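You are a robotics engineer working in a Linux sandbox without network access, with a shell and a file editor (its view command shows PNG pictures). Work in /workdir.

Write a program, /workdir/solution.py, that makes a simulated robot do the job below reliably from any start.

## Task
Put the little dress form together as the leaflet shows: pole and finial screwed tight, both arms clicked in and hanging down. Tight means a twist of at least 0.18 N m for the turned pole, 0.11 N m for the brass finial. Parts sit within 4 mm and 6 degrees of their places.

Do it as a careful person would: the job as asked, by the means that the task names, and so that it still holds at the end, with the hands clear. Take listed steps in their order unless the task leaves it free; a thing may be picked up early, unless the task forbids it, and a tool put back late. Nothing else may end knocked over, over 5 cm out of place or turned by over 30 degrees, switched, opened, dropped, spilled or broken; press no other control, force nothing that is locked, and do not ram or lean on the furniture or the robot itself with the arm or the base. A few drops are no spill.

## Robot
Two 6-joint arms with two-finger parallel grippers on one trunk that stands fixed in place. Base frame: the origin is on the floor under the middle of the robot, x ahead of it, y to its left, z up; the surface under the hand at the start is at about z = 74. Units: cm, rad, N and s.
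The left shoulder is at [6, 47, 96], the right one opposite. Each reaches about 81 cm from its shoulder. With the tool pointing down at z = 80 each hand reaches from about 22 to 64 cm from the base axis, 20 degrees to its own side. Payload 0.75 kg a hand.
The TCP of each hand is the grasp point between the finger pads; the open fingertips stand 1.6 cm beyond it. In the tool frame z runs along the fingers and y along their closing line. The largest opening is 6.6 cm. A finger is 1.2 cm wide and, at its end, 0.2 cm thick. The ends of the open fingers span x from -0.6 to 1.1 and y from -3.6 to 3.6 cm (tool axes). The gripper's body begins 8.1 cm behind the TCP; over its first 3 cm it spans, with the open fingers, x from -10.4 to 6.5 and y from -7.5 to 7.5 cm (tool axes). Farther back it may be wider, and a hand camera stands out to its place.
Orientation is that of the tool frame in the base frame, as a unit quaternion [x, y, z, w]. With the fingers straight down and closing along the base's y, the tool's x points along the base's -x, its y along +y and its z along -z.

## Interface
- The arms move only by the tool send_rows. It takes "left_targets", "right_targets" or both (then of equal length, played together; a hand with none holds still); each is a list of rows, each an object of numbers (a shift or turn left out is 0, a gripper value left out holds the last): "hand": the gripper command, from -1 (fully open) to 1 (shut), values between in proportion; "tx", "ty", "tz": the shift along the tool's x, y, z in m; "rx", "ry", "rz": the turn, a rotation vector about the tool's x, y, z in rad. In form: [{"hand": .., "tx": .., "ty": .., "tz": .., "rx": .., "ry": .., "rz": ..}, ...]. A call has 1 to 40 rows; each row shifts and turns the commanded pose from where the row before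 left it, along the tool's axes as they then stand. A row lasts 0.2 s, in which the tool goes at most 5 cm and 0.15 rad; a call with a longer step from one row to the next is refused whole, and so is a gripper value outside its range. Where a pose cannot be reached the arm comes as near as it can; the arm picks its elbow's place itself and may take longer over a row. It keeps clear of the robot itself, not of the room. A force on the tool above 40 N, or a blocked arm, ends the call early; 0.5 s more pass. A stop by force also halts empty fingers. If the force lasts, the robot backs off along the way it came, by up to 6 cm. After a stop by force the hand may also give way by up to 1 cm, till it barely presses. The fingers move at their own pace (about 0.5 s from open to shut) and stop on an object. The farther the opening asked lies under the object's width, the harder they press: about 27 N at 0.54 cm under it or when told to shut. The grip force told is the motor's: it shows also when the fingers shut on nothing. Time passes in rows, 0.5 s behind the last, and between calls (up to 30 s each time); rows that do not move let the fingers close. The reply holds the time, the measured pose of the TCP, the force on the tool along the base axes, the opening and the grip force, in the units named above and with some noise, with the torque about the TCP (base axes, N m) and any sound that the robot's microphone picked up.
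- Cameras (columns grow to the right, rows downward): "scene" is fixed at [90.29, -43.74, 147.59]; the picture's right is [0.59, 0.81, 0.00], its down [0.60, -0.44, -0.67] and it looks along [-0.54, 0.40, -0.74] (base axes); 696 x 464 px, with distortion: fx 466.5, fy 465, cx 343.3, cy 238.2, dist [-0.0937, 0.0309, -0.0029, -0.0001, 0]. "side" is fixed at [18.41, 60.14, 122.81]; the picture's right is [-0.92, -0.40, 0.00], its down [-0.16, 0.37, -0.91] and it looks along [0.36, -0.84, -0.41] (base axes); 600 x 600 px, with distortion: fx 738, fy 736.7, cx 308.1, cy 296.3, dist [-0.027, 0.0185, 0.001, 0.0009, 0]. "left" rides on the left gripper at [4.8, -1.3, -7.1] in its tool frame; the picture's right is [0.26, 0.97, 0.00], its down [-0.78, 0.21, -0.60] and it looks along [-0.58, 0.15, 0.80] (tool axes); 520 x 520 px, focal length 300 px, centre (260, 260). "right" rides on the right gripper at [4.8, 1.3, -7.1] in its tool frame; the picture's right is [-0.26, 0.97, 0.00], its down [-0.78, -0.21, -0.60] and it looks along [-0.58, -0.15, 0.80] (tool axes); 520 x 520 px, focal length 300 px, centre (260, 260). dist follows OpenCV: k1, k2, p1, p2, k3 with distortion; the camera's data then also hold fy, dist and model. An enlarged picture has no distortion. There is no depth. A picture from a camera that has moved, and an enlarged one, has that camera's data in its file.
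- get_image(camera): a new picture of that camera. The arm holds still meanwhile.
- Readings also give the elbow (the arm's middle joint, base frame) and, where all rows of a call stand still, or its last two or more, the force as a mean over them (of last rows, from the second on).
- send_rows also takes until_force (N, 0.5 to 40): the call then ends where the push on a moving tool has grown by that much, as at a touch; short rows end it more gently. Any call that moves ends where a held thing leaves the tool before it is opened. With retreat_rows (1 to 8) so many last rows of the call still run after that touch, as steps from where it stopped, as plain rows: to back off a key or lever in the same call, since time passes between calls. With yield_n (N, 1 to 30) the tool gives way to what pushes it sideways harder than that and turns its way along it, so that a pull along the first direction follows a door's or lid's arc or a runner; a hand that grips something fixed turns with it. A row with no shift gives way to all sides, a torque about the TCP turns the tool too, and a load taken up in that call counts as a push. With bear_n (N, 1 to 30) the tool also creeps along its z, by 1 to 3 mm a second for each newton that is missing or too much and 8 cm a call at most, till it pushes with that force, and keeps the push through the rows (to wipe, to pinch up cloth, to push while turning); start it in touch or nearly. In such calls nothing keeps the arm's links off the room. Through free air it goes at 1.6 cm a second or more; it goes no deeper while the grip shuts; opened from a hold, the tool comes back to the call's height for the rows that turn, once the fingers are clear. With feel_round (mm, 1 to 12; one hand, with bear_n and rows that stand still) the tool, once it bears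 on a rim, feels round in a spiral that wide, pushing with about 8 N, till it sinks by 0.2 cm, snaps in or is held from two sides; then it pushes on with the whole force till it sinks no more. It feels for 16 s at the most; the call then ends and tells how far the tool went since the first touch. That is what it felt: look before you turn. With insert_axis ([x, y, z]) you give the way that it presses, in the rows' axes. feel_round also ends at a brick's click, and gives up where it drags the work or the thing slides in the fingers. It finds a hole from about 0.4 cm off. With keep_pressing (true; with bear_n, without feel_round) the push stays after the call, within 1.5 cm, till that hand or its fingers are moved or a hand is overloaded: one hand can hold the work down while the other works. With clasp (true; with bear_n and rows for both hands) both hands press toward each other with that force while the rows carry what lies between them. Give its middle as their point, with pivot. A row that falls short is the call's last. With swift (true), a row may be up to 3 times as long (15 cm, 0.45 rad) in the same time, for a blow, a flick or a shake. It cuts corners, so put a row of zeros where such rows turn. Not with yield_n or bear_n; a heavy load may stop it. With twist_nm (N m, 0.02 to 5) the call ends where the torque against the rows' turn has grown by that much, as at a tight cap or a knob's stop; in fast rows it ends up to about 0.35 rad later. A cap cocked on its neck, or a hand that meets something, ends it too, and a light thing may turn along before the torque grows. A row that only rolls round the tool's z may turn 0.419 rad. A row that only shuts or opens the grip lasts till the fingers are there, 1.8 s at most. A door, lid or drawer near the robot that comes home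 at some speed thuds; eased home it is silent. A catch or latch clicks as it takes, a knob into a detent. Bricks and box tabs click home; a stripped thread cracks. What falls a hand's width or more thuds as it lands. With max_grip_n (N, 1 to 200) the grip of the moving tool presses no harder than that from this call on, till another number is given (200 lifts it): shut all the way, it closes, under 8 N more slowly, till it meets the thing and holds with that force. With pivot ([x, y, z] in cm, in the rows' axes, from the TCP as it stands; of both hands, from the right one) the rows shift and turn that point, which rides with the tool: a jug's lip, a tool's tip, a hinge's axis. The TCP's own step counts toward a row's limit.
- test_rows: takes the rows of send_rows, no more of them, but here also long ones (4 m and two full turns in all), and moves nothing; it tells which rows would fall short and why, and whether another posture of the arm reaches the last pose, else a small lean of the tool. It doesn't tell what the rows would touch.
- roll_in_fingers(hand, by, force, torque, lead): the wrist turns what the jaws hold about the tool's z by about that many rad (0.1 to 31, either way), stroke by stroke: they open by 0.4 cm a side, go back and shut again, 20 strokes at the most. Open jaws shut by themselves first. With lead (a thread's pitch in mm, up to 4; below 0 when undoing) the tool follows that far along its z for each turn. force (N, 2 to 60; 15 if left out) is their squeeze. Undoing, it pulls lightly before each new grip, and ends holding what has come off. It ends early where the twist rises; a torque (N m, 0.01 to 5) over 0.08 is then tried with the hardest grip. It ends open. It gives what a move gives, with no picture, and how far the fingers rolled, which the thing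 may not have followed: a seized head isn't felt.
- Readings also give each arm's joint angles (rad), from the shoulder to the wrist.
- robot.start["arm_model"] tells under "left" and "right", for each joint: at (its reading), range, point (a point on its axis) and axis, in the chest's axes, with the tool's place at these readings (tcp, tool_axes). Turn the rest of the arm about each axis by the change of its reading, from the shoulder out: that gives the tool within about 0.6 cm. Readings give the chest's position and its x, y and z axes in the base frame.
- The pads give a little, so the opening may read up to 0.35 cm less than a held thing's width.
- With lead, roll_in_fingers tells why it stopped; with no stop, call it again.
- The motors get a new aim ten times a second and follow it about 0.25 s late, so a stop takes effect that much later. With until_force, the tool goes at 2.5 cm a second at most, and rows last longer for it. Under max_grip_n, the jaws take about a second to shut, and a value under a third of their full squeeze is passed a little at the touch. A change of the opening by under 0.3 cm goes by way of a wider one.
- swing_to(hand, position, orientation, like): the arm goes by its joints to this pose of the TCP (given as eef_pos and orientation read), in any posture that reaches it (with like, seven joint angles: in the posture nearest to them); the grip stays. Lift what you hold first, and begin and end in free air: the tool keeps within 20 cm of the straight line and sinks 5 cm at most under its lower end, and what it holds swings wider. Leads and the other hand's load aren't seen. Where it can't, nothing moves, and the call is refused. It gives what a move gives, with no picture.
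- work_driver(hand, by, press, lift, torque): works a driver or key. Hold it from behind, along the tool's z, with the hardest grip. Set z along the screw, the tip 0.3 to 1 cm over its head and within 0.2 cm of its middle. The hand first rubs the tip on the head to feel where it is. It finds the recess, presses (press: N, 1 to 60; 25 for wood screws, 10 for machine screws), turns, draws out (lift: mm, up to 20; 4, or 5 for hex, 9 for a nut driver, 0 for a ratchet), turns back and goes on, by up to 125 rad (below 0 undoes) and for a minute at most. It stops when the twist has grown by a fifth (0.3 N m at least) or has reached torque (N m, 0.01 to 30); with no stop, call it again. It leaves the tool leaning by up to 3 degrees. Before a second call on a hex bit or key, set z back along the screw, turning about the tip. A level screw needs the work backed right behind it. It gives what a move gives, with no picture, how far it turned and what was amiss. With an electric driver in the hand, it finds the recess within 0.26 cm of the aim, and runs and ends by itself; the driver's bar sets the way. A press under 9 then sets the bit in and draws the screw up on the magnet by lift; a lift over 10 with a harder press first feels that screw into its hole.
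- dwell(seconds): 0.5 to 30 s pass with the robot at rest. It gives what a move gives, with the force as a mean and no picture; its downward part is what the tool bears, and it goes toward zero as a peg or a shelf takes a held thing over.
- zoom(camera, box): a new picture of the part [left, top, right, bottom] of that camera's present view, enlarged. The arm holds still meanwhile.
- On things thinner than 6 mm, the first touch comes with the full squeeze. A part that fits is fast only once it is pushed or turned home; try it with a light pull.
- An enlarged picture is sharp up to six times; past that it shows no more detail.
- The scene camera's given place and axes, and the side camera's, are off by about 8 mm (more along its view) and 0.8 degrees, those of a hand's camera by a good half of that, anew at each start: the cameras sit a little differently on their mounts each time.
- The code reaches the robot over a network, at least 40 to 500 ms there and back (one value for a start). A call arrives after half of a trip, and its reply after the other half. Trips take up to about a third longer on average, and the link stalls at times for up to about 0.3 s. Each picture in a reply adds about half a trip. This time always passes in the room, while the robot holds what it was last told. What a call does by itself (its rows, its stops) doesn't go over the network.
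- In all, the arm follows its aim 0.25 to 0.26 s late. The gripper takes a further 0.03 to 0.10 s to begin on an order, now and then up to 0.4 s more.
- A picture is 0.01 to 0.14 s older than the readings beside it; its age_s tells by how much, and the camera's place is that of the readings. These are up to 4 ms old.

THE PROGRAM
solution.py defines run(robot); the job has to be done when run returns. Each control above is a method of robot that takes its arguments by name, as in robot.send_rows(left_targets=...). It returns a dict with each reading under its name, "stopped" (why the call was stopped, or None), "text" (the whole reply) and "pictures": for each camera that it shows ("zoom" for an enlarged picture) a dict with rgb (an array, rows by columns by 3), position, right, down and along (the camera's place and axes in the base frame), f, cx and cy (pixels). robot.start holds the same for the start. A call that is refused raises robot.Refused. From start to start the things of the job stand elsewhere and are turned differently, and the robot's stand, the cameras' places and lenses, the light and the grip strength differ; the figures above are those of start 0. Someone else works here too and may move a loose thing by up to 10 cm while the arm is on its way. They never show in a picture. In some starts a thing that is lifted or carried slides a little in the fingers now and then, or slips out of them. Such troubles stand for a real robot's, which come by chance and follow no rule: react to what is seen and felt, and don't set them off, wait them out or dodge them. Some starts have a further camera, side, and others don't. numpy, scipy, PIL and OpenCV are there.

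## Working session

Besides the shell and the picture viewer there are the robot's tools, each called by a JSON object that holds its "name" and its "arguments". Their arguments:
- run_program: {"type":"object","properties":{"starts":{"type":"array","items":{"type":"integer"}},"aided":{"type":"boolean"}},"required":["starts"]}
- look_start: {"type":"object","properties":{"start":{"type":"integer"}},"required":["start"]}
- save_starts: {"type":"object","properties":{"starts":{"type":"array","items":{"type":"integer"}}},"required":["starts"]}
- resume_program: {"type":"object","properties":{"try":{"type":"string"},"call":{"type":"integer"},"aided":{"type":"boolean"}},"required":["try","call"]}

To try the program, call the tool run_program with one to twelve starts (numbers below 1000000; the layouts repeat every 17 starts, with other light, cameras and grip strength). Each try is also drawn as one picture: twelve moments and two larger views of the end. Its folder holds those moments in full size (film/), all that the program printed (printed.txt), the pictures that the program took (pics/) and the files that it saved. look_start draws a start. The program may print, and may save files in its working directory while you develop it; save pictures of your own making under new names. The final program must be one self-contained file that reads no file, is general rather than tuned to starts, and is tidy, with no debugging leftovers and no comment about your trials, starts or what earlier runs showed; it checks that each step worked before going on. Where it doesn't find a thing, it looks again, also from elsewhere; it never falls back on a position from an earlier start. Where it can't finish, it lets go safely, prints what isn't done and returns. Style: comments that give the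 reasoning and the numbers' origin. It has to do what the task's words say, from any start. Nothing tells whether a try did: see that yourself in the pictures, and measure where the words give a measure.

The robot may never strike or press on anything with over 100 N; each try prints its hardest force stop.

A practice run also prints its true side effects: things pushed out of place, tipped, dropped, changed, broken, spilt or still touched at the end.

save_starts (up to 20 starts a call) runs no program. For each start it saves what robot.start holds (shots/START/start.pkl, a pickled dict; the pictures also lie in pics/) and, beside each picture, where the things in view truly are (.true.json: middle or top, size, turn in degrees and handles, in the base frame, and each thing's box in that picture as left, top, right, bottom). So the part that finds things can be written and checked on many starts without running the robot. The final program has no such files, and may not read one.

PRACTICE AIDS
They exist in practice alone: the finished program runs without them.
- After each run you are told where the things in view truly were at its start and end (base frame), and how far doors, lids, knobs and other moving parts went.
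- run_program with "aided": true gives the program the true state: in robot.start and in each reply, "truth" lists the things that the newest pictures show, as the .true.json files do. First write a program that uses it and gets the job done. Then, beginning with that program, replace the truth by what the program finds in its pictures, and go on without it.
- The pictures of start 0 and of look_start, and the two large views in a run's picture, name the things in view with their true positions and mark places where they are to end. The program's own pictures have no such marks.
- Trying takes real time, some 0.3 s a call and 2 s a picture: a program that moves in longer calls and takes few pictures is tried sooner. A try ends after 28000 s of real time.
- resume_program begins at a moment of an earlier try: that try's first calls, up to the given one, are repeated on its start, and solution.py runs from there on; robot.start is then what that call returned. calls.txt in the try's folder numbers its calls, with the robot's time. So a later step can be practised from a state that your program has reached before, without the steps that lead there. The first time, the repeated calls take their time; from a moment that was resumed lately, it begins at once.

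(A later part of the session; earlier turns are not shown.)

```bash
cd /workdir; cat src/84_carrying.py src/85_fitting.py
```

```text
# ---------------------------------------------------------------------------------------------
# Making room, and shifting parts to where the hand that needs them reaches well
# ---------------------------------------------------------------------------------------------
HANDY = 2.6  # a move that costs more is worth a stop on the way
MEETINGS = np.array([[40.0, 0, 98], [36, -10, 98], [36, 10, 98]])  # both hands reach there, lying level


class Carrier(Surveyor):
    def resting(self, part, spot, yaw):
        """The part's pose when it lies as laid out, with its middle over spot."""
        upward = -part.local[2, :3] if isinstance(part.parent, Linkage) else part.pose[2, :3]
        rest = part.twins(part.rests()[0])[bool(part in self.arms and upward[1] < 0)]
        return frame(spot, about(2, yaw)) @ rest

    def fitter_of(self, part):
        return self.helper if part in self.arms else self.worker

    def free_places(self, part, carrier, count=8):
        """(cost, pose) pairs on the bare table, clear of the work, within the carrier's reach and
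        as near as may be to where the part's fitter works best, 44 cm from its shoulder."""
        spots, yaws = grid(*BENCH, 2), YAWS[::2 if part in self.arms else 24]
        outlines = np.array([carry(self.resting(part, np.zeros(3), yaw), part.points[::7]) for yaw in yaws])
        outlines = spots[:, None, None] + outlines
        space = self.room.space(outlines, [part]).min(2)
        near, far = (np.linalg.norm((spots - h.shoulder)[:, :2], axis=1)[:, None] for h in (self.fitter_of(part), carrier))
        cost = 0.05 * np.abs(near - 44) + 0.1 * np.maximum(far - 56, 0) + 3 / (space + 0.01)
        # The gripper's bracket sweeps 12.5 cm round the pole, at the height of the torso's chest.
        from_work = np.linalg.norm((outlines - self.place)[..., :2], axis=3).min(2)
        cost[np.minimum(space, from_work - (11 if part is self.torso else 6.5)) < 2] = np.inf
        places, taken = [], []
        for i in np.argsort(cost.min(1)):
            if cost[i].min() < np.inf and len(taken) < count and all(np.linalg.norm(spots[i] - t) > 4 for t in taken):
                taken.append(spots[i])
                turns = zip(cost[i], yaws) if part in self.arms else ((cost[i, 0], yaw) for yaw in YAWS)
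                places += [(c, self.resting(part, spots[i], yaw)) for c, yaw in turns if c < np.inf]
        return places

    def shift(self, part, move):
        self.take(part, move)
        self.sight.look(move.hand.camera, part)
        self.put_down(part, move)

    def stops(self, part):
        """Each hand's cheapest moves that set the part down on a free place."""
        grasps = self.grasps(part)
        if part in self.arms:
            grasps = [grasp for hold in ARM_HOLDS for grasp in self.grasps(part, hold=hold)]
        for hand in self.hands:
            places = self.free_places(part, hand)
            for _ in range(3):
                move = self.choose(part, grasps, places, UP * 3, [hand])
                if move is None:
                    break
                yield move
                places = [(cost, pose) for cost, pose in places
                          if np.linalg.norm(carry(pose, part.middle) - carry(move.goal, part.middle)) > 3]

    def set_aside(self, part):
        move = min(self.stops(part), key=lambda move: move.cost, default=None)
        if move is None:
            raise Trouble(f"there is no place for the {part.name}")
        self.shift(part, move)

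    def put_back(self, hand):
        """Set the held part down on a free place, with the grip that it has."""
        part, options = hand.held, []
        if part is self.foot and part.pose[2, 3] < TABLE_Z + 2:
            return self.stand(hand, self.resting(part, np.r_[part.pose[:2, 3], TABLE_Z], heading(part.pose[:3, 0])))
        for cost, pose in self.free_places(part, hand):
            tools = [self.tool_for(hand, shifted(pose, UP * height)) for height in (0, 3)]
            rated = self.rate(hand, tools, min(hand.gap + 2.2, OPEN), [], [part])
            if rated:
                options.append(Move(cost + rated[0], hand, None, pose, None, rated[1]))
        if not options:
            raise Trouble(f"there is no place for the {part.name}")
        self.put_down(part, min(options, key=lambda move: move.cost))

    def turn_over(self, part):
        """What lies wrong way up goes from hand to hand, and the second takes it from its underside."""
        arm, here, moves = part in self.arms, part.local, []
        part.local = part.spun(self.resting(part, self.place * [1, 1, 0] + UP * TABLE_Z, 0), np.pi)
        seconds = self.grasps(part, (-90, 90) if arm else (0,))
        part.local = here
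        for giver, taker in (self.hands, self.hands[::-1]):
            goals = []
            for spot, swing, pitch, roll in itertools.product(MEETINGS, (-0.4, 0, 0.4), (1.0, 1.5), YAWS[::3]):
                tool = frame(spot, tool_axes(heading(giver.shoulder - taker.shoulder) + swing, pitch, roll))
                rated = self.rate(taker, [tool, tool @ frame((0, 0, -6))], OPEN, [], [part])
                if rated:
                    goals += [(rated[0], tool @ inverse(grasp.local)) for grasp in seconds[:2]]
            firsts = self.grasps(part, hold=ARM_HOLDS[1] if arm else None)
            moves.append(self.choose(part, [g for g in firsts if g.cost < 0.7], goals, UP * 0, [giver]))
        move = min(filter(None, moves), key=lambda move: move.cost, default=None)
        if move is None:
            raise Trouble(f"no hand can turn the {part.name} over")
        giver, taker, options = move.hand, self.room.other(move.hand), []
        self.take(part, move)
        self.sight.look(giver.camera, part)
        self.go(giver, move.leaving)
        for grasp in seconds:
            tool = part.pose @ grasp.local
            rated = self.rate(taker, [tool @ frame((0, 0, -back)) for back in (0, 3, 6)], grasp.gap, [], [part])
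            if rated:
                apart = self.room.clearance(taker, rated[1], grasp.gap, [], [part], enough=1).min()
                options += [(rated[0] - 3 * apart, grasp, rated[1])] * bool(apart > -0.2)
        if not options:
            raise Trouble(f"the {taker.side} hand does not get at the {part.name}")
        _, grasp, postures = min(options, key=lambda option: option[0])
        self.close_on(taker, part, grasp, postures)
        self.attach(taker, part, grasp)
        giver.held = None
        self.release(giver, part)
        self.sight.look(giver.camera, part)
        self.put_back(taker)

    def best_stop(self, part, chooser, least):
        """The stop on the way, if any, after which the chooser's move costs less than `least`."""
        best, here = None, part.local
        for stop in self.stops(part):
            part.local = stop.goal
            onward = chooser()
            part.local = here
            if onward is not None and onward.cost + 0.3 * max(stop.cost - HANDY, 0) < least:
                best, least = stop, onward.cost + 0.3 * max(stop.cost - HANDY, 0)
        return best

    def arrange(self, part, chooser, needed=True):
        """The move that chooser finds, after a stop on the way where that makes it much easier.
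        If there is none and it is needed, the neighbour that is to blame is set aside."""
        if part.wrong_way_up:
            self.turn_over(part)
        direct = chooser()
        if direct is None or direct.cost > HANDY:
            stop = self.best_stop(part, chooser, np.inf if direct is None else direct.cost - 0.5)
            if stop is not None:
                self.shift(part, stop)
                direct = chooser()
        if direct is not None or not needed:
            return direct
        neighbours = [p for p in self.parts if p.known and p.parent is None and p not in (part, self.foot)]
        for other in sorted(neighbours, key=lambda p: np.linalg.norm(p.centre - part.centre) - p.size)[:3]:
            other.known = False
            to_blame = chooser() or self.best_stop(part, chooser, np.inf)
            other.known = True
            if to_blame:
                self.set_aside(other)
                direct = self.arrange(part, chooser, False)
                if direct is not None:
                    return direct
        raise Trouble(f"no hand can bring the {part.name} to its place")

    def plan_work(self):
        """Choose where to build. The finial ends up 34 cm high, and a hand gets straight down onto
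        it only 41 to 47 cm from its shoulder; the other hand reaches there from up to 73 cm.
        Each part that has to be shifted, being in the way or too far from its hand, costs about 1."""
        spots, options = grid(*BENCH, 1), []
        spots = spots[self.room.space(spots, self.parts) > 6]
        for hand, other in (self.hands, self.hands[::-1]):
            near, far = (np.linalg.norm((spots - h.shoulder)[:, :2], axis=1) for h in (hand, other))
            relays = sum(np.linalg.norm((p.centre - (other if p in self.arms else hand).shoulder)[:2]) > 62
                         for p in self.parts)
            for spot, a, b in zip(spots, near, far):
                if 41 < a < 47 and b < 73:
                    gaps = {p: np.linalg.norm((carry(p.pose, p.points) - spot)[:, :2], axis=1).min()
                            - (13 if p is self.torso else 7.5) for p in self.parts if p is not self.foot}
                    in_way = [p for p in gaps if gaps[p] < 0]
                    cost = 0.15 * abs(a - 44) + 0.08 * abs(b - 68) + sum(1 + p.heavy for p in in_way) \
                        + 0.7 * relays + 0.1 * sum(max(3 - abs(gap), 0) for gap in gaps.values())
                    options.append((cost, hand, spot, in_way))
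        if not options:
            raise Trouble("there is no place to build the form")
        _, self.worker, self.place, in_way = min(options, key=lambda option: option[0])
        self.helper = self.room.other(self.worker)
        return in_way

    def fetch_arm(self, arm):
        """The helper's move that takes a padded arm to the shoulder of the torso, turned to suit.
        With its camera toward the arm's upper end, it sees the peg."""
        goals = [(0, frame(self.torso.pose[:3, 3], about(2, yaw)) @ self.socket(1).seat) for yaw in YAWS]
        return self.choose(arm, self.grasps(arm, (-100, -90, -80)), goals, (-3.5, 0, 0), [self.helper], True, self.stack())

    def as_if_built(self, action):
        """The action's result with the form standing in its place."""
        saved = self.belief.save()
        self.foot.put(None, frame(self.place), np.zeros(6))
        for part, mate in self.mates.items():
            part.put(mate.base, mate.base.pose @ mate.seat, np.zeros(6))
        result = action()
        self.belief.restore(saved)
        return result

    def lay_arms_ready(self):
        """Once the torso is on, it is in the way of shifting the padded arms."""
        for arm in sorted(self.arms, key=lambda a: np.linalg.norm(a.centre - self.helper.shoulder)):
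            self.arrange(arm, lambda: self.as_if_built(lambda: self.fetch_arm(arm)), False)

    def set_foot(self):
        for part in self.plan_work():
            self.set_aside(part)
        self.lay_arms_ready()
        if np.linalg.norm((self.foot.pose[:3, 3] - self.place)[:2]) > 1.5:
            goals = [(0, frame(self.place, about(2, yaw))) for yaw in YAWS]
            self.shift(self.foot, self.arrange(self.foot, lambda: self.choose(
                self.foot, self.grasps(self.foot), goals, UP * 3, self.hands)))
# ---------------------------------------------------------------------------------------------
# Fitting: bringing a held part onto its stud or into its hole
# ---------------------------------------------------------------------------------------------
class Fitter(Carrier):
    def offer(self, hand, mate, out):
        """The tool's pose that holds its part `out` cm off the seat; a round part keeps its turn."""
        part, seat = hand.held, mate.base.pose @ shifted(mate.seat, mate.out * out)
        if part not in self.arms:
            seat = frame(seat[:3, 3], turn_between(part.pose[:3, 2], seat[:3, 2]) @ part.pose[:3, :3])
        return self.tool_for(hand, seat)

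    def standing_out(self, part, mate):
        """How far the part is off its seat: along the way in, and aside."""
        off = (inverse(mate.base.pose) @ part.pose)[:3, 3] - mate.seat[:3, 3]
        return off @ mate.out, np.linalg.norm(np.cross(off, mate.out))

    def watch(self, hand, mate):
        """Bring the other hand's camera up, looking as nearly along the line on which the fingers
        close as they allow: a held part can swivel about that line."""
        observer, mouth = self.room.other(hand), carry(mate.base.pose, mate.mouth)
        side = hand.pose[:3, 1] * np.sign(hand.pose[:3, 1] @ (observer.shoulder - mouth))
        return self.sight.aim(observer, mouth + np.outer([-0.5, 0, 0.5], UP), 20,
                              from_about(heading(side), 20 * DEG), but=[mate.base, hand.held], part=hand.held)

    def look_at_mate(self, camera, part, mate):
        """True if the part shows and its base does not belie it. A held part may have slid or
        swivelled between the pads since the last look, but not across them."""
        mouth = carry(mate.base.pose, mate.mouth)
        points = np.vstack([part.corners, mouth + (2.5 + 0.3 * part.size) * np.vstack([np.eye(3), -np.eye(3)])])
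        if isinstance(part.parent, Linkage):
            self.belief.loosen(part.slot, [0.15, 0.02, 0.15, 0.01, 0.03, 0.01])
        for _ in range(2):
            # A touch shifts the foot, and sways the torso on its rod.
            self.belief.loosen(self.foot.slot, [0.04, 0.04, 0, 0, 0, 0])
            if mate.base is self.torso:
                self.belief.loosen(self.torso.slot, [0.02, 0.02, 0.02, 0.004, 0.004, 0])
            part_seen, base_seen = self.sight.look(camera, part, mate.base, points=points)
            if part_seen and base_seen is not False:
                return True
        return False

    def insert(self, hand, mate):
        """Peck: come down lightly, and if the part lands beside the mouth, lift it and look again.
        Pressing on would swivel it in the fingers."""
        part, camera = hand.held, self.room.other(hand).camera
        for _ in range(6):
            hand.way_out = self.offer(hand, mate, mate.entry + 1.6)
            hand.glide(hand.way_out)
            hand.feed(self.offer(hand, mate, mate.entry + 1.2), gain=0.8)
            if not self.look_at_mate(camera, part, mate):
                raise Trouble(f"the {part.name} is not seen over the {mate.base.name}")
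            for out in (0.9, 0.65, 0.4):
                hand.feed(self.offer(hand, mate, mate.entry + out))
            hand.push(self.offer(hand, mate, mate.entry - 0.8), 3.5, 0.25, 0.3)
            # A thread holds as soon as it is on, so there the arm's readings have to do if the look fails.
            seen = self.look_at_mate(camera, part, mate) or mate.loose > 0
            if seen and self.standing_out(part, mate)[0] < max(mate.entry - 0.35, (mate.entry + mate.loose) / 2):
                return
        raise Trouble(f"the {part.name} does not go onto the {mate.base.name}")

    def mount(self, part):
        """Set a round part onto its stud."""
        mate = self.mates[part]

        def chooser():
            goals = [(0, mate.base.pose @ mate.seat @ frame(R=about(2, yaw))) for yaw in YAWS]
            return self.choose(part, self.grasps(part), goals, UP * (mate.entry + 2), self.hands, True)

        move = self.arrange(part, chooser)
        hand, camera = move.hand, self.room.other(move.hand).camera
        self.take(part, move)
        self.sight.look(hand.camera, part)
        self.go(hand, move.leaving)
        self.sight.look(hand.camera, part, mate.base)
        if not self.watch(hand, mate):
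            raise Trouble(f"no camera gets a view of the {mate.base.name}")
        if mate.base is self.torso:
            self.belief.loosen(self.torso.slot, [0.1] * 3 + [0.003] * 3)
        if not self.look_at_mate(camera, part, mate):
            raise Trouble(f"the {part.name} is not seen over the {mate.base.name}")
        self.insert(hand, mate)
        for force in (4.5, 7, 9):
            hand.push(self.offer(hand, mate, -1.0), force, 0.4)
            self.look_at_mate(camera, part, mate)
            out = self.standing_out(part, mate)[0] - mate.loose
            if out < 0.3:
                break
        if out > max(mate.entry / 2, 0.3):
            raise Trouble(f"the {part.name} sticks on the {mate.base.name}")
        seat = mate.base.pose @ shifted(mate.seat, mate.out * mate.loose)
        seat[:3, :3] = turn_between(part.pose[:3, 2], seat[:3, 2]) @ part.pose[:3, :3]
        hand.relax()
        self.let_go(hand, mate.base, seat, [0.04, 0.04, 0.1 + abs(out), 0.01, 0.01, 0.05])
        self.confirm(camera, part, mate, mate.loose + 0.3)

    def confirm(self, camera, part, mate, within):
        """See that the part sits on its seat. If it is not there at all, it counts as lost."""
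        if not self.look_at_mate(camera, part, mate):
            part.lose()
            raise Trouble(f"the {part.name} is not seen on the {mate.base.name}")
        if self.standing_out(part, mate)[0] > within:
            raise Trouble(f"the {part.name} does not sit on the {mate.base.name}")
```

```bash
cd /workdir; cat src/87_screwing.py src/89_hanging.py src/95_job.py
```

```text
# ---------------------------------------------------------------------------------------------
# Screwing: long strokes of the last joint, with the fingers straight down the part's axis
# ---------------------------------------------------------------------------------------------
ROLLS = np.linspace(-2.9, 2.9, 30)


class Screwer(Fitter):
    def over(self, part, R):
        """The tool on the part's axis at its holding height, turned about like R."""
        height, _, beyond = HOLDS[part.name]
        return frame(carry(part.pose, UP * (height + beyond)), turn_between(R[:, 2], -UP) @ R)

    def straddle(self, hand, part):
        """Lower the open fingers round a part that stands on the stack."""
        tool = self.over(part, tool_axes(heading(part.centre - hand.shoulder)))
        rise = carry(part.pose, part.points)[:, 2].max() + TIP + 0.8 - tool[2, 3]
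        postures = hand.postures(tool)[:1] + hand.postures(shifted(tool, UP * rise), 0.02)[:1]
        if len(postures) < 2:
            raise Trouble(f"the {hand.side} arm does not reach over the {part.name}")
        self.go(hand, [np.r_[postures[0][:5], roll] for roll in ROLLS[::3]] + postures, HOLDS[part.name][1] + 1.6)
        if not self.sight.look(hand.camera, part, part.parent)[0]:
            raise Trouble(f"the {part.name} is not seen on its stud")
        hand.settle(shifted(self.over(part, hand.pose[:3, :3]), UP * rise), 0.3, 1)
        hand.glide(self.over(part, hand.pose[:3, :3]))

    def sweep(self, hand):
        """The widest range through which the last joint can turn in this posture."""
        postures = np.c_[np.tile(hand.joints[:5], (len(ROLLS), 1)), ROLLS]
        free = (self.room.clearance(hand, postures, None, [], self.stack()) > 0.7) & (roomy(postures) > 0.3)
        runs = [ROLLS[list(run)] for ok, run in itertools.groupby(range(len(ROLLS)), free.__getitem__) if ok]
        run = max(runs, key=len, default=[])
        if len(run) < 6:
            raise Trouble(f"the {hand.side} hand has no room to turn")
        return run[0], run[-1]

    def regrip(self, hand, part, roll, squeeze):
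        """Open a little, turn the empty fingers to `roll`, centre them and grip again.
        Returns the twist that the empty turn took."""
        hand.grip(HOLDS[part.name][1] + 1.0)
        way = np.sign(roll - hand.joints[5])
        hand.roll(roll - hand.joints[5])
        friction = way * hand.moment[2]
        self.belief.loosen(self.foot.slot, [0.15, 0.15, 0, 0, 0, 0])
        self.belief.loosen(part.slot, [0, 0, 0.08, 0, 0, 0])
        self.sight.look(hand.camera, part, part.parent)
        hand.settle(self.over(part, hand.pose[:3, :3]), 0.12, 2)
        hand.grip(0, squeeze)
        return friction

    def wrench(self, hand, twist):
        """Turn on in small steps, since a stop lets the joint spring back; True once the twist
        reads so high three times over. Pressing down keeps the foot from turning on the table."""
        hand.feed(shifted(hand.pose, -UP * 0.25), UP, 0)
        twists = [0, 0]
        while len(twists) < 14 and np.mean(twists[-3:]) < twist:
            hand.roll(0.025)
            twists.append(hand.moment[2])
        hand.relax()
        return np.mean(twists[-3:]) >= twist

    def screw(self, hand, part, tight, squeeze):
        """Turn the part in till the twist is well over `tight`. The reading includes the last
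        joint's friction, which shows when the empty fingers turn back."""
        self.straddle(hand, part)
        low, high = self.sweep(hand)
        turned, frictions, margin = 0.0, [], 1.6
        while turned < 70:  # the threads take up to 6 turns, and the fingers slip a little
            frictions.append(self.regrip(hand, part, low, squeeze))
            hand.feed(shifted(hand.pose, -UP * 0.15), UP, 0)
            stopped = hand.roll(high - 0.25 - hand.joints[5], twist_nm=0.6 * tight)
            turned += max(hand.joints[5] - low, 1)
            if stopped:
                if self.wrench(hand, margin * tight + max(np.median(frictions), 0.03)):
                    return self.release(hand, part)
                # Something slipped: squeeze harder next time, and settle for a little less.
                squeeze, margin = squeeze + 2, max(margin - 0.1, 1.3)
        raise Trouble(f"the {part.name} does not get tight")

    def steady(self, hand):
        """Hold the torso's neck from the side, under the cap, so that it cannot turn on its rod."""
        neck, options = carry(self.torso.pose, UP * 18.95), []
        for pitch, swing in itertools.product((90, 100), range(-45, 46, 15)):
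            R = tool_axes(heading(neck - hand.shoulder) + swing * DEG, pitch * DEG)
            tool = frame(neck - R[:, 2] * 1.1, R)
            rated = self.rate(hand, [tool @ frame((0, 0, -back)) for back in (0, 3, 7)], 4.8, [], self.stack())
            if rated:
                options.append((rated[0], Grasp(inverse(self.torso.pose) @ tool, 2.7, 0), rated[1]))
        if not options:
            raise Trouble(f"the {hand.side} arm does not reach the torso's neck")
        self.close_on(hand, self.torso, *min(options, key=lambda option: option[0])[1:])
        self.belief.loosen(self.torso.slot, [0.1, 0.1, 0.03, 0.007, 0.007, 0.02])
# ---------------------------------------------------------------------------------------------
# Hanging the padded arms: one hand pushes the peg, the other backs the form at its finial
# ---------------------------------------------------------------------------------------------
class Hanger(Screwer):
    def present(self, holder, mate, goal):
        """Turn the torso on its rod, by the tight finial, till the seat is turned like goal.
        The holder keeps its grip, with its camera where it sees that shoulder from above."""
        low, high = self.sweep(holder)
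        for _ in range(5):
            turning = -turn_of(goal[:3, :3] @ (self.torso.pose @ mate.seat)[:3, :3].T)[2]
            facing = turn_of(turn_between(holder.pose[:3, 0] * [1, 1, 0], -goal[:3, 0]))[2]
            aside = -1 if holder is self.left else 1
            views = holder.joints[5] - facing + aside * np.pi / 3 + np.array([-2, 0, 2]) * np.pi
            view = min(views, key=lambda roll: abs(roll - np.clip(roll, low, high)))
            view = np.clip(view, low, high)
            start = np.clip(view - turning, low, high)
            if abs(turning) < 4 * DEG and abs(holder.joints[5] - view) < 0.3 and holder.grip_force > 5:
                return
            self.regrip(holder, self.finial, start, 18)
            turned = np.clip(start + turning, low, high) - holder.joints[5]
            holder.roll(turned)
            self.torso.local = self.torso.local @ frame(R=about(2, -turned))
            self.belief.loosen(self.torso.slot, [0, 0, 0, 0, 0, 0.04])
            self.sight.look(holder.camera, self.torso)
        raise Trouble("the torso does not turn on its rod")

    def look_at_peg(self, holder, hand, mate):
        """From above and from behind; True if the arm shows in both views."""
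        arm = hand.held
        points = carry(self.torso.pose, mate.mouth) + 4.5 * np.vstack([np.eye(3), -np.eye(3)])
        for sd in ([0.15, 0.03, 0.15, 0.04, 0.04, 0.02], [0.6, 0.05, 0.6, 0.15, 0.15, 0.1]):
            self.belief.loosen(arm.slot, sd)
            seen = [self.sight.look(h.camera, arm, self.torso, points=points) for h in (holder, hand)]
            if any(pair[0] for pair in seen) and any(pair[1] for pair in seen) and \
                    not any(pair[0] is False for pair in seen):
                return True
        return False

    def press(self, holder, hand, mate, forces):
        """Lean on the peg, harder step by step till it snaps, and let off again. The holder leans
        against it with 0.77 of that: the ratio of the two heights above the foot."""
        axis, mouth = -self.torso.pose[:3, :3] @ mate.out, carry(self.torso.pose, mate.mouth)
        bases = {h: h.command for h in (holder, hand)}

        def lean(force):
            targets = {}
            for h, share, point in ((hand, 1, mouth), (holder, -0.77, holder.pose[:3, 3])):
                command = bases[h] + h.lean(share * force * axis, point)
                targets[h.side + "_targets"], h.command = h.rows([command]) + [{}], command
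            reply = self.robot.send_rows(**targets)
            for h in bases:
                h.read(reply)
                if reply["stopped"]:
                    h.command, h.way = h.joints, np.zeros(6)
            return not reply["stopped"]

        for force in forces:
            if self.clicked() or not lean(force):
                return
        lean(1)

    def clicked(self):
        return self.robot.sounds[-1:] in (["snap"], ["click"])

    def plug(self, holder, hand, mate):
        """Feed the peg in. A miss is hardly felt, since the form gives way, but it is seen."""
        arm = hand.held
        self.robot.sounds.clear()
        for _ in range(6):
            hand.way_out = self.offer(hand, mate, PEG + 1.5)
            hand.glide(hand.way_out)
            for outs in ((1.9,), (1.7, 1.5, 1.3)):
                for out in outs:
                    hand.feed(self.offer(hand, mate, out))
                if not self.look_at_peg(holder, hand, mate):
                    raise Trouble("the padded arm is not seen at the shoulder")
            axis = -self.torso.pose[:3, :3] @ mate.out
            for out in (1.15, 0.95, 0.75, 0.5):
                hand.feed(self.offer(hand, mate, out), axis, 0.3)
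            self.belief.loosen(self.torso.slot, [0.1, 0.1, 0.02, 0.005, 0.005, 0.03])
            if self.look_at_peg(holder, hand, mate) and self.standing_out(arm, mate)[0] < PEG - 0.25:
                for out in (0.25, 0):
                    hand.feed(self.offer(hand, mate, out), axis, 0.3)
                self.press(holder, hand, mate, (1, 2, 3, 4, 6, 8, 10))
                if self.clicked():
                    return
        raise Trouble("the padded arm does not click in")

    def hang(self, arm, mate):
        holder, hand = self.worker, self.helper
        move = self.arrange(arm, lambda: self.fetch_arm(arm))
        self.straddle(holder, self.finial)
        self.present(holder, mate, move.goal)
        self.take(arm, move)
        self.sight.look(hand.camera, arm)
        self.go(hand, move.leaving)
        self.belief.loosen(self.torso.slot, [0.1, 0.1, 0.05, 0.007, 0.007, 0.02])
        self.belief.loosen(arm.slot, [0.2, 0.04, 0.2, 0.07, 0.06, 0.02])
        if not self.look_at_peg(holder, hand, mate):
            raise Trouble("the padded arm is not seen at the shoulder")
        self.plug(holder, hand, mate)
        self.let_go(hand, self.torso, self.torso.pose @ mate.seat, [0.15, 0.03, 0.03, 0.05, 0.01, 0.01], 1.4)
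        self.confirm(hand.camera, arm, mate, 0.3)
        self.release(holder, self.finial)
# ---------------------------------------------------------------------------------------------
# The job: the leaflet's steps, each tried again after a look round if it goes wrong
# ---------------------------------------------------------------------------------------------
class Job(Hanger):
    def steps(self):
        return [("finding the parts", self.survey),
                ("1, the iron foot", self.set_foot),
                ("2, the pin dish", lambda: self.put_on(self.dish)),
                ("3, the pole, screwed tight", self.screw_pole),
                ("4, the collar", lambda: self.put_on(self.collar)),
                ("5, the torso", self.put_torso_on),
                ("6, the neck cap", lambda: self.put_on(self.cap)),
                ("7, the finial, screwed tight", self.screw_finial),
                ("8, the first padded arm", lambda: self.add_arm(1)),
                ("8, the second padded arm", lambda: self.add_arm(2)),
                ("drawing the hands back", self.withdraw)]

    def put_on(self, part):
        if part.parent is None:
            self.mount(part)

    def put_torso_on(self):
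        self.lay_arms_ready()
        self.put_on(self.torso)

    def screw_pole(self):
        self.put_on(self.pole)
        self.screw(self.worker, self.pole, 0.18, 40)
        self.check_screwed(self.pole)

    def screw_finial(self):
        self.put_on(self.finial)
        self.steady(self.helper)
        self.screw(self.worker, self.finial, 0.11, 21)
        self.release(self.helper, self.torso)
        self.check_screwed(self.finial)

    def check_screwed(self, part):
        self.belief.loosen(part.slot, [0, 0, 0.3, 0, 0, 0])
        from_side = from_about(heading(self.helper.shoulder - part.centre), 20 * DEG)
        self.sight.aim(self.helper, carry(part.pose, UP * 1.5), 20, from_side, but=[part])
        self.confirm(self.helper.camera, part, self.mates[part], 0.25)

    def add_arm(self, count):
        hung = [arm for arm in self.arms if arm.parent is self.torso]
        if len(hung) < count:
            arm = min((a for a in self.arms if a not in hung), key=lambda a: np.linalg.norm(a.centre - self.helper.shoulder))
            toward_helper = np.sign(self.torso.pose[:3, 0] @ (self.helper.shoulder - self.torso.centre))
            self.hang(arm, self.socket(-np.sign(hung[0].local[0, 3]) if hung else toward_helper))

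    def withdraw(self):
        for hand in self.hands:
            self.park(hand)

    def free_hand(self, hand):
        """Bring a hand to a safe state: nothing held, and clear of the parts."""
        hand.read(self.robot.dwell(seconds=0.5))
        hand.relax()
        part = hand.held
        if part is not None and hand.gap < HOLDS[part.name][1] - 0.5:
            part.lose()
            hand.held = None
        if hand.way_out is not None:
            way_out, hand.way_out = hand.way_out, None
            hand.glide(way_out)
        if hand.held is not None:
            self.put_back(hand)
        else:
            hand.grip(hand.gap + 1.6)
            near = min((p for p in self.parts if p.known), default=None,
                       key=lambda p: np.linalg.norm(carry(p.pose, p.points) - hand.pose[:3, 3], axis=1).min())
            if near is not None and self.room.clearance(hand, hand.joints, but=[self.room.other(hand)])[0] < 2.5:
                self.back_off(hand, near)

    def recover(self):
        for hand in sorted(self.hands, key=lambda h: h.held is None):
            self.free_hand(hand)
        if self.room.clutter.size or self.room.bare.any():
            self.look_round()

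    def work(self):
        """Returns the steps that are not done."""
        steps = self.steps()
        for done, (name, step) in enumerate(steps):
            for attempt in range(5):
                try:
                    if attempt:
                        self.recover()
                    step()
                    break
                except Trouble as trouble:
                    print(f"Step {name}: {trouble}.")
            else:
                return [name for name, _ in steps[done:]]
        return []

    def give_up(self):
        for action in (self.free_hand, self.park):
            for hand in self.hands:
                try:
                    action(hand)
                except Trouble as trouble:
                    print(f"While letting go: {trouble}.")


def finish(job):
    left = job.work()
    if left:
        job.give_up()
        print("Not done:", "; ".join(left))
    else:
        print("The dress form is together.")


def run(robot):
    finish(Job(robot))
```

```bash
cd /workdir; cat dev/harness.py dev/mock.py dev/build.py dev/off.py dev/ed.py dev/pics.py; cat /tmp/mall.sh
```

```text
import os,pickle,base64,zlib,time,traceback,sys
np.set_printoptions(precision=3,suppress=True,linewidth=200)
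cv2.setNumThreads(1)
LOG=open('log.txt','w')
def log(*a):
    print(G['calls'],*a,file=LOG); LOG.flush()
G=dict(calls=0,t=0,truth={},reply=None,n=0,pics=True)
class Spy:
    def __init__(s,robot): s._r=robot; s.start=robot.start; s.Refused=robot.Refused
    def __getattr__(s,name):
        if name.startswith('_'): raise AttributeError(name)
        f=getattr(s._r,name)
        def call(**k):
            r=f(**k); G['calls']+=1; G['t']=r.get('t',G['t']); G['reply']=r
            if r.get('pictures') and r.get('truth'): G['truth']=r['truth']
            odd=[l for l in r['text'].split('\n') if l.strip() and not l.startswith(('left_','right_','chest','truth','t:','left joints allow','right joints allow','stops so far'))]
            odd=[l for l in odd if not (name in('zoom','get_image','swing_to','dwell') and not r.get('stopped') and G.get('quiet',1))]
            if odd: log('TEXT',name,' | '.join(odd)[:400],[(k,r[k]) for k in r if not k.startswith(('left','right','chest','truth','text','pictures')) and k not in('t','stopped')])
            return r
        return call
    def __getstate__(s): return {}
def overlay(view,room,name,note=''):
    im=view.rgb.copy();view.pose=view.camera.pose
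    for p in room.parts:
        if p.known and (p.centre-view.eye)@view.pose[:3,2]>2:
            e=Edges(view,p.solids,p.pose,room.screens(view.camera,[p]))
            if len(e.points):
                u=np.round(e.pixels(view,p.pose)[0]).astype(int); im[u[:,1],u[:,0]]=(0,255,0)
    cv2.putText(im,name+' '+note,(4,14),0,0.45,(255,255,0),1)
    cv2.imwrite(name+'.jpg',im[:,:,::-1],[1,92])
_fit,_all=Sight.fit,Sight.measure_all
def fit(s,view,part):
    f=_fit(s,view,part)
    if f.count>=20: view.notes=getattr(view,'notes',[])+['%s %.2f/%.0f/%.1f'%(part.name.split()[-1],f.support,f.surprise,f.share)+(' d'+str(f.twist[:3].round(2)) if np.abs(f.twist[:3]).max()>.08 else '')]
    return f
_bs=Sight.best_spin
def bs(s,view,part):
    a=_bs(s,view,part)
    if a: view.notes=getattr(view,'notes',[])+['SPIN %.1f'%a]
    return a
Sight.best_spin=bs
def measure_all(s,view,first=()):
    view.notes=[]
    if 'job' in G and not os.path.exists('st/%d.pkl'%G['calls']):
        os.makedirs('st',exist_ok=True);pickle.dump(snapshot(G['job'])|dict(camera=view.camera.name,first=[s.room.parts.index(p) for p in first]),open('st/%d.pkl'%G['calls'],'wb'))
    r=_all(s,view,first);G['n']+=1;name='v%03d_%s'%(G['calls'],view.camera.name)
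    log(name,'f%.0f'%view.focal,', '.join(getattr(view,'notes',[])))
    if G['pics']: overlay(view,s.room,name)
    return r
Sight.fit,Sight.measure_all=fit,measure_all
_send=Hand.send
def send(s,rows,**k):
    r=_send(s,rows,**k)
    n=sys._getframe(1).f_code.co_name
    if G.get('verbose',1): log(' '+s.side[0],n+('' if n=='feed' else str(len(rows))),'%.2f %.2f %.2f'%tuple(s.pose[:3,3]),'F %.0f %.0f %.1f'%tuple(s.force),*(['Mz',s.moment[2]] if n=='roll' else []),*(['gap',s.gap,s.grip_force] if n=='grip' else []),*(['q',s.joints.round(2)] if len(rows)>9 else []))
    return r
Hand.send=send
def true_of(part):
    c=[t for t in G['truth'] if t['name']==part.name]
    return min(c,key=lambda t:np.linalg.norm(part.centre-t['centre'])) if c else None
def compare(job,*parts):
    for p in parts or job.parts:
        t=true_of(p)
        if t and p.known: log('  ',p.name,'est',p.centre.round(2),'est-true',(p.centre-t['centre']).round(2),'tilt est %.1f true'%(angle_between(p.pose[:3,2],UP)/DEG),t['tilt'],'yaw',t['yaw'])
def snapshot(job):
    ix=lambda x,l:None if x is None else l.index(x)
    return dict(cov=job.belief.covariance,hands=[{k:getattr(h,k) for k in('mount','command','way','shut','way_out','strength')}|dict(gap=h.gap,err=h.linkage.errors,joints=h.joints,held=ix(h.held,job.parts)) for h in job.hands],
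      nodes=[(n.local,ix(n.parent,job.belief.nodes),getattr(n,'known',None)) if isinstance(n,Body) else None for n in job.belief.nodes],
      lens={c.name:(c.lens.focal,c.lens.centre,c.lens.size) for c in job.belief.nodes if isinstance(c,Camera)},calls=G['calls'],step=G.get('step',0),
      room={k:getattr(job.room,k) for k in('clutter','bare','reaches')},worker=ix(getattr(job,'worker',None),job.hands),place=getattr(job,'place',None))
def checkpoint(job,name):
    job.robot.dwell(seconds=0.5)
    pickle.dump(snapshot(job),open('ck_%s.pkl'%name,'wb'));log('CHECKPOINT',name,G['calls'],'t',G['t'])
def restore(cls,robot,d):
    pics={}
    for n,(f,c,size) in d['lens'].items():
        pics[n]=dict(rgb=np.zeros((size[1],size[0],3),np.uint8),position=[0,0,0],right=[1,0,0],down=[0,1,0],along=[0,0,1],f=f,cx=c[0]+.5,cy=c[1]+.5)
    robot.start=dict(robot.start,pictures=pics)
    job=cls(robot)
    for n,x in zip(job.belief.nodes,d['nodes']):
        if x: n.local=x[0];n.parent=None if x[1] is None else job.belief.nodes[x[1]];n.known=x[2]
    for h,x in zip(job.hands,d['hands']):
        for k in('mount','command','way','shut','way_out','strength'): setattr(h,k,x.get(k,11.8))
        h.linkage.errors=x['err'];h.held=None if x['held'] is None else job.parts[x['held']]
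    job.belief.covariance=d['cov'];vars(job.room).update(d['room']);G['calls']=d['calls']
    if d['worker'] is not None: job.worker,job.helper,job.place=job.hands[d['worker']],job.hands[1-d['worker']],d['place']
    return job
def mv(m): return 'None' if m is None else '%s cost %.1f pitch %.0f -> %s'%(m.hand.side,m.cost,angle_between(-m.grasp.local[:3,2],UP)/DEG if m.grasp else 0,m.goal[:3,3].round(0))
def loud(cls,name,fmt=None,cmp=False):
    f=getattr(cls,name)
    def g(s,*a,**k):
        nm=[x.name if isinstance(x,Part) else x.side if isinstance(x,Hand) else mv(x) if isinstance(x,Move) else '' for x in a];t=time.process_time()
        if not fmt: log('>>',name,*nm)
        r=f(s,*a,**k)
        if fmt: log('>>',name,*nm,fmt(s,r),'cpu %.1f'%(time.process_time()-t))
        if cmp: compare(s,*[x for x in a if isinstance(x,Part)])
        return r
    setattr(cls,name,g)
loud(Carrier,'plan_work',lambda s,r:(s.worker.side,s.place,[p.name for p in r]))
loud(Carrier,'arrange',lambda s,r:mv(r))
loud(Sight,'aim',lambda s,r:r)
loud(Sight,'find',lambda s,r:r)
loud(Fitter,'standing_out',lambda s,r:'%.2f aside %.2f'%r)
for n in 'take put_down let_go insert confirm straddle steady present plug press recover free_hand look_round regrip turn_over'.split(): loud(Job,n,cmp=n in('put_down','confirm'))
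_T=Trouble.__init__
def _ti(s,*a): _T(s,*a);G['where']=[f.name for f in traceback.extract_stack()[-9:-1] if f.name not in('g','<lambda>')]
Trouble.__init__=_ti
_print=print
def print(*a,**k):
    _print(*a,**k)
    if not k: log('PRINT',*a,G.get('where'))
def main(robot):
    job=restore(Job,robot,CK) if 'CK' in globals() else Job(robot);first=CK['step'] if 'CK' in globals() else 0
    G['job']=job
    def wrap(i,name,step):
        def f():
            if G.get('step')!=i:
                G['step']=i
                if i>first: checkpoint(job,i)
            if i>=G.get('stop',99): raise SystemExit
            log('== STEP',i,name,'t',G['t'],'real %.0f cpu %.0f'%(time.time()-T0,time.process_time()));step()
            if i==0: compare(job);cv2.imwrite('map.png',(job.room.bare*120+job.room.covered(job.parts)*100).astype(np.uint8)[::-1,::-1]);log(job.room.reaches.T)
        return name,f
    steps=[wrap(i,*s) for i,s in enumerate(job.steps())][first:];job.steps=lambda:steps
    try: finish(job)
    except SystemExit: pass
    log('END t',G['t'],'real %.0f cpu %.0f'%(time.time()-T0,time.process_time()))
T0=time.time()
def seed_from_truth(job,truth,sd=0.5):
    for t in truth:
        c=np.array(t['centre']);cand=[p for p in job.parts if p.name==t['name']]
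        if not cand or any(p.known and np.linalg.norm(p.centre-c)<4 for p in cand): continue
        p=[p for p in cand if not p.known]
        if not p: continue
        p=p[0];yaw=t['yaw']*DEG
        if p.name=='padded arm':
            x=level(yaw+np.pi/2);z=level(yaw)*np.sign(np.cos(yaw))+UP*.022;R=np.c_[x,np.cross(z,x),z]
            o=c-R@p.middle;o[2]=74.99;p.put(None,frame(o,R),[sd,sd,.03,.015,.01,.05])
        else: p.put(None,frame([c[0],c[1],74],about(2,yaw)),[sd,sd,.01,.001,.001,.05*(p is job.torso)])
        p.known=True
def run(robot):
    robot=Spy(robot)
    try: main(robot)
    except Exception: log(traceback.format_exc())
"""Kinematic mock: perfect rows, looks by geometry alone. python3 dev/mock.py START..."""
exec(open('/workdir/dev/t_col.py').read().split("if __name__")[0])
import traceback
VERB=int(__import__('os').environ.get('V',0))
class Mock:
    class Refused(Exception): pass
    def __init__(s,start):
        s.start=start;s.t=0;s.calls=0;s.pics=0
        s.q={k:np.delete(start[k+'_joint angles'],2)*MIRROR[k] for k in SHOULDER}
        for k in SHOULDER:
            P=frame(start[k+'_eef_pos'],Rotation.from_quat(start[k+'_orientation']).as_matrix())
            s.q[k]=min(solve_arm(SHOULDER[k],P),key=lambda q:np.abs(q-s.q[k]).sum())
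        s.cmd={k:chain(SHOULDER[k],s.q[k])[0] for k in SHOULDER};s.gap={k:6.6 for k in SHOULDER};s.gf={k:0 for k in SHOULDER};s.strokes=0;s.mz=0
    def reply(s,stopped=None):
        r=dict(stopped=stopped,t=s.t);s.calls+=1;s.t+=.3
        for k in SHOULDER:
            P=chain(SHOULDER[k],s.q[k])[0]
            r|={k+'_eef_pos':P[:3,3],k+'_orientation':Rotation.from_matrix(P[:3,:3]).as_quat(),k+'_finger_gap':s.gap[k],k+'_grasp_force':s.gf[k],k+'_wrist_force':[0,0,0],k+'_moment':[0,0,s.mz],k+'_joint angles':np.insert(s.q[k]*MIRROR[k],2,0)}
        return r
    def dwell(s,seconds): s.t+=seconds;return s.reply()
    def swing_to(s,hand,position,orientation,like):
        s.q[hand]=np.delete(like,2)*MIRROR[hand];s.cmd[hand]=chain(SHOULDER[hand],s.q[hand])[0];s.t+=1.5;return s.reply()
    def send_rows(s,left_targets=None,right_targets=None,twist_nm=None,**o):
        for k,rows in(('left',left_targets),('right',right_targets)):
            for row in rows or ():
                sh=np.array([row.get(a,0) for a in('tx','ty','tz')])*100;tu=np.array([row.get(a,0) for a in('rx','ry','rz')],float)
                if np.linalg.norm(sh)>5 or np.linalg.norm(tu)>(.419 if not tu[:2].any() and not sh.any() else .15): raise s.Refused('long row %s %s'%(sh,tu))
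                s.cmd[k]=s.cmd[k]@frame(sh,turn(tu));qs=solve_arm(SHOULDER[k],s.cmd[k])
                if not qs: raise Exception('unreachable row')
                q=min(qs,key=lambda q:np.abs(q-s.q[k]).sum())
                if np.abs(q-s.q[k]).max()>.6: print('JUMP',k,s.q[k],q)
                # dead band
                d=q-s.q[k];s.q[k]=s.q[k]+np.sign(d)*np.maximum(np.abs(d)-Hand.BAND/2,0)
                if 'hand' in row:
                    s.gap[k]=(1-row['hand'])/2*6.6;s.gf[k]=0
                    if row['hand']==1:
                        P=chain(SHOULDER[k],s.q[k])[0]
                        p=min(s.job.parts,key=lambda p:min(np.linalg.norm(carry(p.pose@p.solids[0].pose,UP*h[0])-carry(P,UP*.9)) for h in [HOLDS[p.name]]+ARM_HOLDS*(p.solids is ARM)))
                        s.gap[k]=HOLDS[p.name][1]-.1 if p.solids is not ARM else 1.65;s.gf[k]=27
        s.t+=.5+.2*len(left_targets or right_targets)
        if twist_nm:
            s.strokes+=1
            if s.strokes%2==0: s.mz=.4;return s.reply('twist')
        if any('hand' in r for r in left_targets or right_targets): s.mz=0
        return s.reply()
def look(s,camera,*parts,points=None):
    s.robot.robot.t+=.6;s.robot.robot.pics+=1
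    v=camera.preview();out=[]
    for p in parts:
        e=Edges(v,p.solids,p.pose,s.room.screens(camera,[p]),2);n=len(e.points)
        out.append(True if n>=(20 if e.share>.25 else 60) else None)
        if VERB>1 or not out[-1] and VERB: print('      look',camera.name,p.name,n,'%.2f'%e.share,sys._getframe(1).f_code.co_name)
    return out
Sight.look=look
_push=Hand.push
def push(s,goal,force,step=.3,gain=0):
    f=sys._getframe(1);L=f.f_locals;job=L['self']
    if f.f_code.co_name=='stand': goal=job.tool_for(s,L['pose'])
    elif f.f_code.co_name=='mount': goal=job.offer(s,L['mate'],L['mate'].loose)
    return _push(s,goal,force,step,gain)
Hand.push=push
Hanger.press=lambda s,*a:s.robot.sounds.append('snap')
_cs=Job.check_screwed
def cs(s,part): part.local=frame(s.mates[part].seat[:3,3],part.local[:3,:3]);return _cs(s,part)
Job.check_screwed=cs
def survey(job):
    T=job.robot.robot.T
    for t in T:
        c=[p for p in job.parts if p.name==t['name'] and not p.known]
        if c: c[0].put(None,true_pose(t),[.05]*3+[.001]*3);c[0].known=True
    assert all(p.known for p in job.parts),[p.name for p in job.parts if not p.known]
    R=job.room;x,y=R.cells[:,:2].T;far=max(p.corners[:,0].max() for p in job.parts)+3;near=min(31,min(p.corners[:,0].min() for p in job.parts)-2)
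    bare=(x>near)&(x<far)&(y>-36)&(y<36);cl=np.zeros(len(x),bool)
    for t in T:
        if t['name'] not in SH and t['centre'][2]<90 and max(t['size'][:2])<20: cl|=np.hypot(x-t['centre'][0],y-t['centre'][1])<max(t['size'][:2])/2+.7
    R.bare=R.as_image(bare&~cl)>0;th=R.as_image(cl&bare)>0;th[1::2]=th[:,1::2]=False
    R.clutter=np.vstack([R.cells[th.ravel()]+UP*z for z in(1.5,4.4)]);R.reaches=np.array([(far,p.centre[1]) for p in job.parts])
    for h in job.hands: job.park(h)
Job.survey=survey
Job.look_round=lambda s:None
def loud(cls,name,fmt):
    f=getattr(cls,name)
    def g(s,*a,**k):
        t=time.process_time();r=f(s,*a,**k);print('   ',name,fmt(s,r,*a),'cpu %.1f'%(time.process_time()-t));return r
    setattr(cls,name,g)
def mv(m): return 'None' if m is None else '%s cost %.1f pitch %.0f -> %s'%(m.hand.side,m.cost,angle_between(-m.grasp.local[:3,2],UP)/DEG,m.goal[:3,3].round(0))
loud(Carrier,'plan_work',lambda s,r:(s.worker.side,s.place,[p.name for p in r]))
loud(Carrier,'shift',lambda s,r,p,m:(p.name,mv(m)))
loud(Carrier,'arrange',lambda s,r,p,*a:(p.name,mv(r)))
if __name__=='__main__':
  for st in sys.argv[1:]:
    r=Mock(pickle.load(open(f'/workdir/shots/{st}/start.pkl','rb')));r.T=truths(st)
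    if len([t for t in r.T if t['name'] in SH])<9: r.T=truths(int(st)+17)
    job=r.job=Job(r);t0=time.process_time();print('START',st)
    for name,step in job.steps():
        try: step()
        except Trouble as e:
            print('  TROUBLE',name,e,[f.name for f in traceback.extract_tb(e.__traceback__)][2:]);break
        if VERB: print('  done',name,'t %.0f'%r.t,'cpu %.0f'%(time.process_time()-t0))
    print('  end t %.0f calls %d pics %d cpu %.0f'%(r.t,r.calls,r.pics,time.process_time()-t0))
import glob,sys,base64,zlib
def source(extra=()):
    out=[]
    for f in sorted(glob.glob('/workdir/src/*.py'))+list(extra):
        if f.endswith('.pkl'): out.append('CK=pickle.loads(zlib.decompress(base64.b64decode(%r)))'%base64.b64encode(zlib.compress(open(f,'rb').read())))
        else: out.append(open(f).read().strip('\n'))
    return '\n\n\n'.join(out)+'\n'
if __name__=='__main__':
    open('/workdir/solution.py','w').write(source(sys.argv[1:]))
exec(open('/workdir/dev/lib.py').read())
import os
os.makedirs('/tmp/off',exist_ok=True);os.chdir('/tmp/off')
exec(open('/workdir/dev/harness.py').read())
def log(*a): _print(*a)
print=_print
class Fake:
    Refused=KeyError
def offline(path,cls=None):
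    d=pickle.load(open('/workdir/'+path,'rb'));r=Fake();r.start=pickle.load(open('/workdir/shots/0/start.pkl','rb'))
    job=restore(cls or Job,r,d)
    for h,x in zip(job.hands,d['hands']): h.linkage.joints=x['joints']
    return job
def picture_of(run,call):
    d='/workdir/runs/'+run;calls=sorted(int(os.path.basename(f)[1:].split('_')[0]) for f in glob.glob(d+'/v[0-9]*.jpg'))
    f=sorted((f for f in glob.glob(d+'/pics/*.png') if not os.path.basename(f).startswith('000')),key=lambda f:int(os.path.basename(f).split('_')[0]))[calls.index(call)]
    p=json.load(open(f[:-4]+'.json'));p['rgb']=cv2.imread(f)[:,:,::-1].copy();return p
def show_to(job,p):
    job.robot.robot.get_image=lambda camera:dict(pictures={camera:p});job.robot.robot.zoom=lambda camera,box:dict(pictures={'zoom':p})
def replay(run,call):
    """the job as it was before this picture was measured"""
    job=offline('runs/%s/st/%d.pkl'%(run,call));d=pickle.load(open('/workdir/runs/%s/st/%d.pkl'%(run,call),'rb'))
    for h,x in zip(job.hands,d['hands']): h.gap=x['gap']
    show_to(job,picture_of(run,call));cam=[c for c in job.belief.nodes if isinstance(c,Camera) and c.name==d['camera']][0]
    return job,cam,[job.parts[i] for i in d['first']]
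def edit(p,*pairs):
    p='/workdir/'+p;s=open(p).read()
    for a,b in pairs:
        if isinstance(a,tuple):
            i=s.index(a[0]);j=len(s) if a[1] is None else s.index(a[1],i);s=s[:i]+b+s[j:]
        else:
            assert s.count(a)>=1,(p,a);s=s.replace(a,b)
    open(p,'w').write(s)
"""python3 dev/pics.py RUN_DIR call call ... -> /tmp/s.png (overlays)"""
import sys,glob
sys.path.insert(0,'/workdir/dev')
from sheet import *
d=glob.glob('/workdir/runs/'+sys.argv[1]+'*')[0]
fs=[glob.glob('%s/v%03d_*.jpg'%(d,int(c)))[0] for c in sys.argv[2:]]
sheet([Image.open(f).convert('RGB') for f in fs],'/tmp/s.png',cols=min(3,len(fs)) if len(fs)!=4 else 2,size=440 if len(fs)>4 or len(fs)==3 else 520)
cd /workdir; export OMP_NUM_THREADS=1 OPENBLAS_NUM_THREADS=1
(python3 dev/mock.py ${A:-0 1 2 3 4 5 6 7 8} > /tmp/m1.txt 2>&1 &  python3 dev/mock.py ${B:-9 10 11 12 13 14 15 16} > /tmp/m2.txt 2>&1; wait)
cat /tmp/m1.txt /tmp/m2.txt | sed -e "s/ cpu [0-9]*\.[0-9]$//" -e "s/cost //; s/pitch /p/; s/    arrange /  /; s/[(')]//g; s/ -> .*//; s/left/L/; s/right/R/; s/  */ /g; s/\(iron\|pin\|turned\|brass\|linen\|neck\|padded\) //g; s/, \([LR]\)/ \1/; s/plan_work//; s/array//" | tr '\n' ';' | sed 's/START/\nS/g' | cut -c1-420; echo
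```

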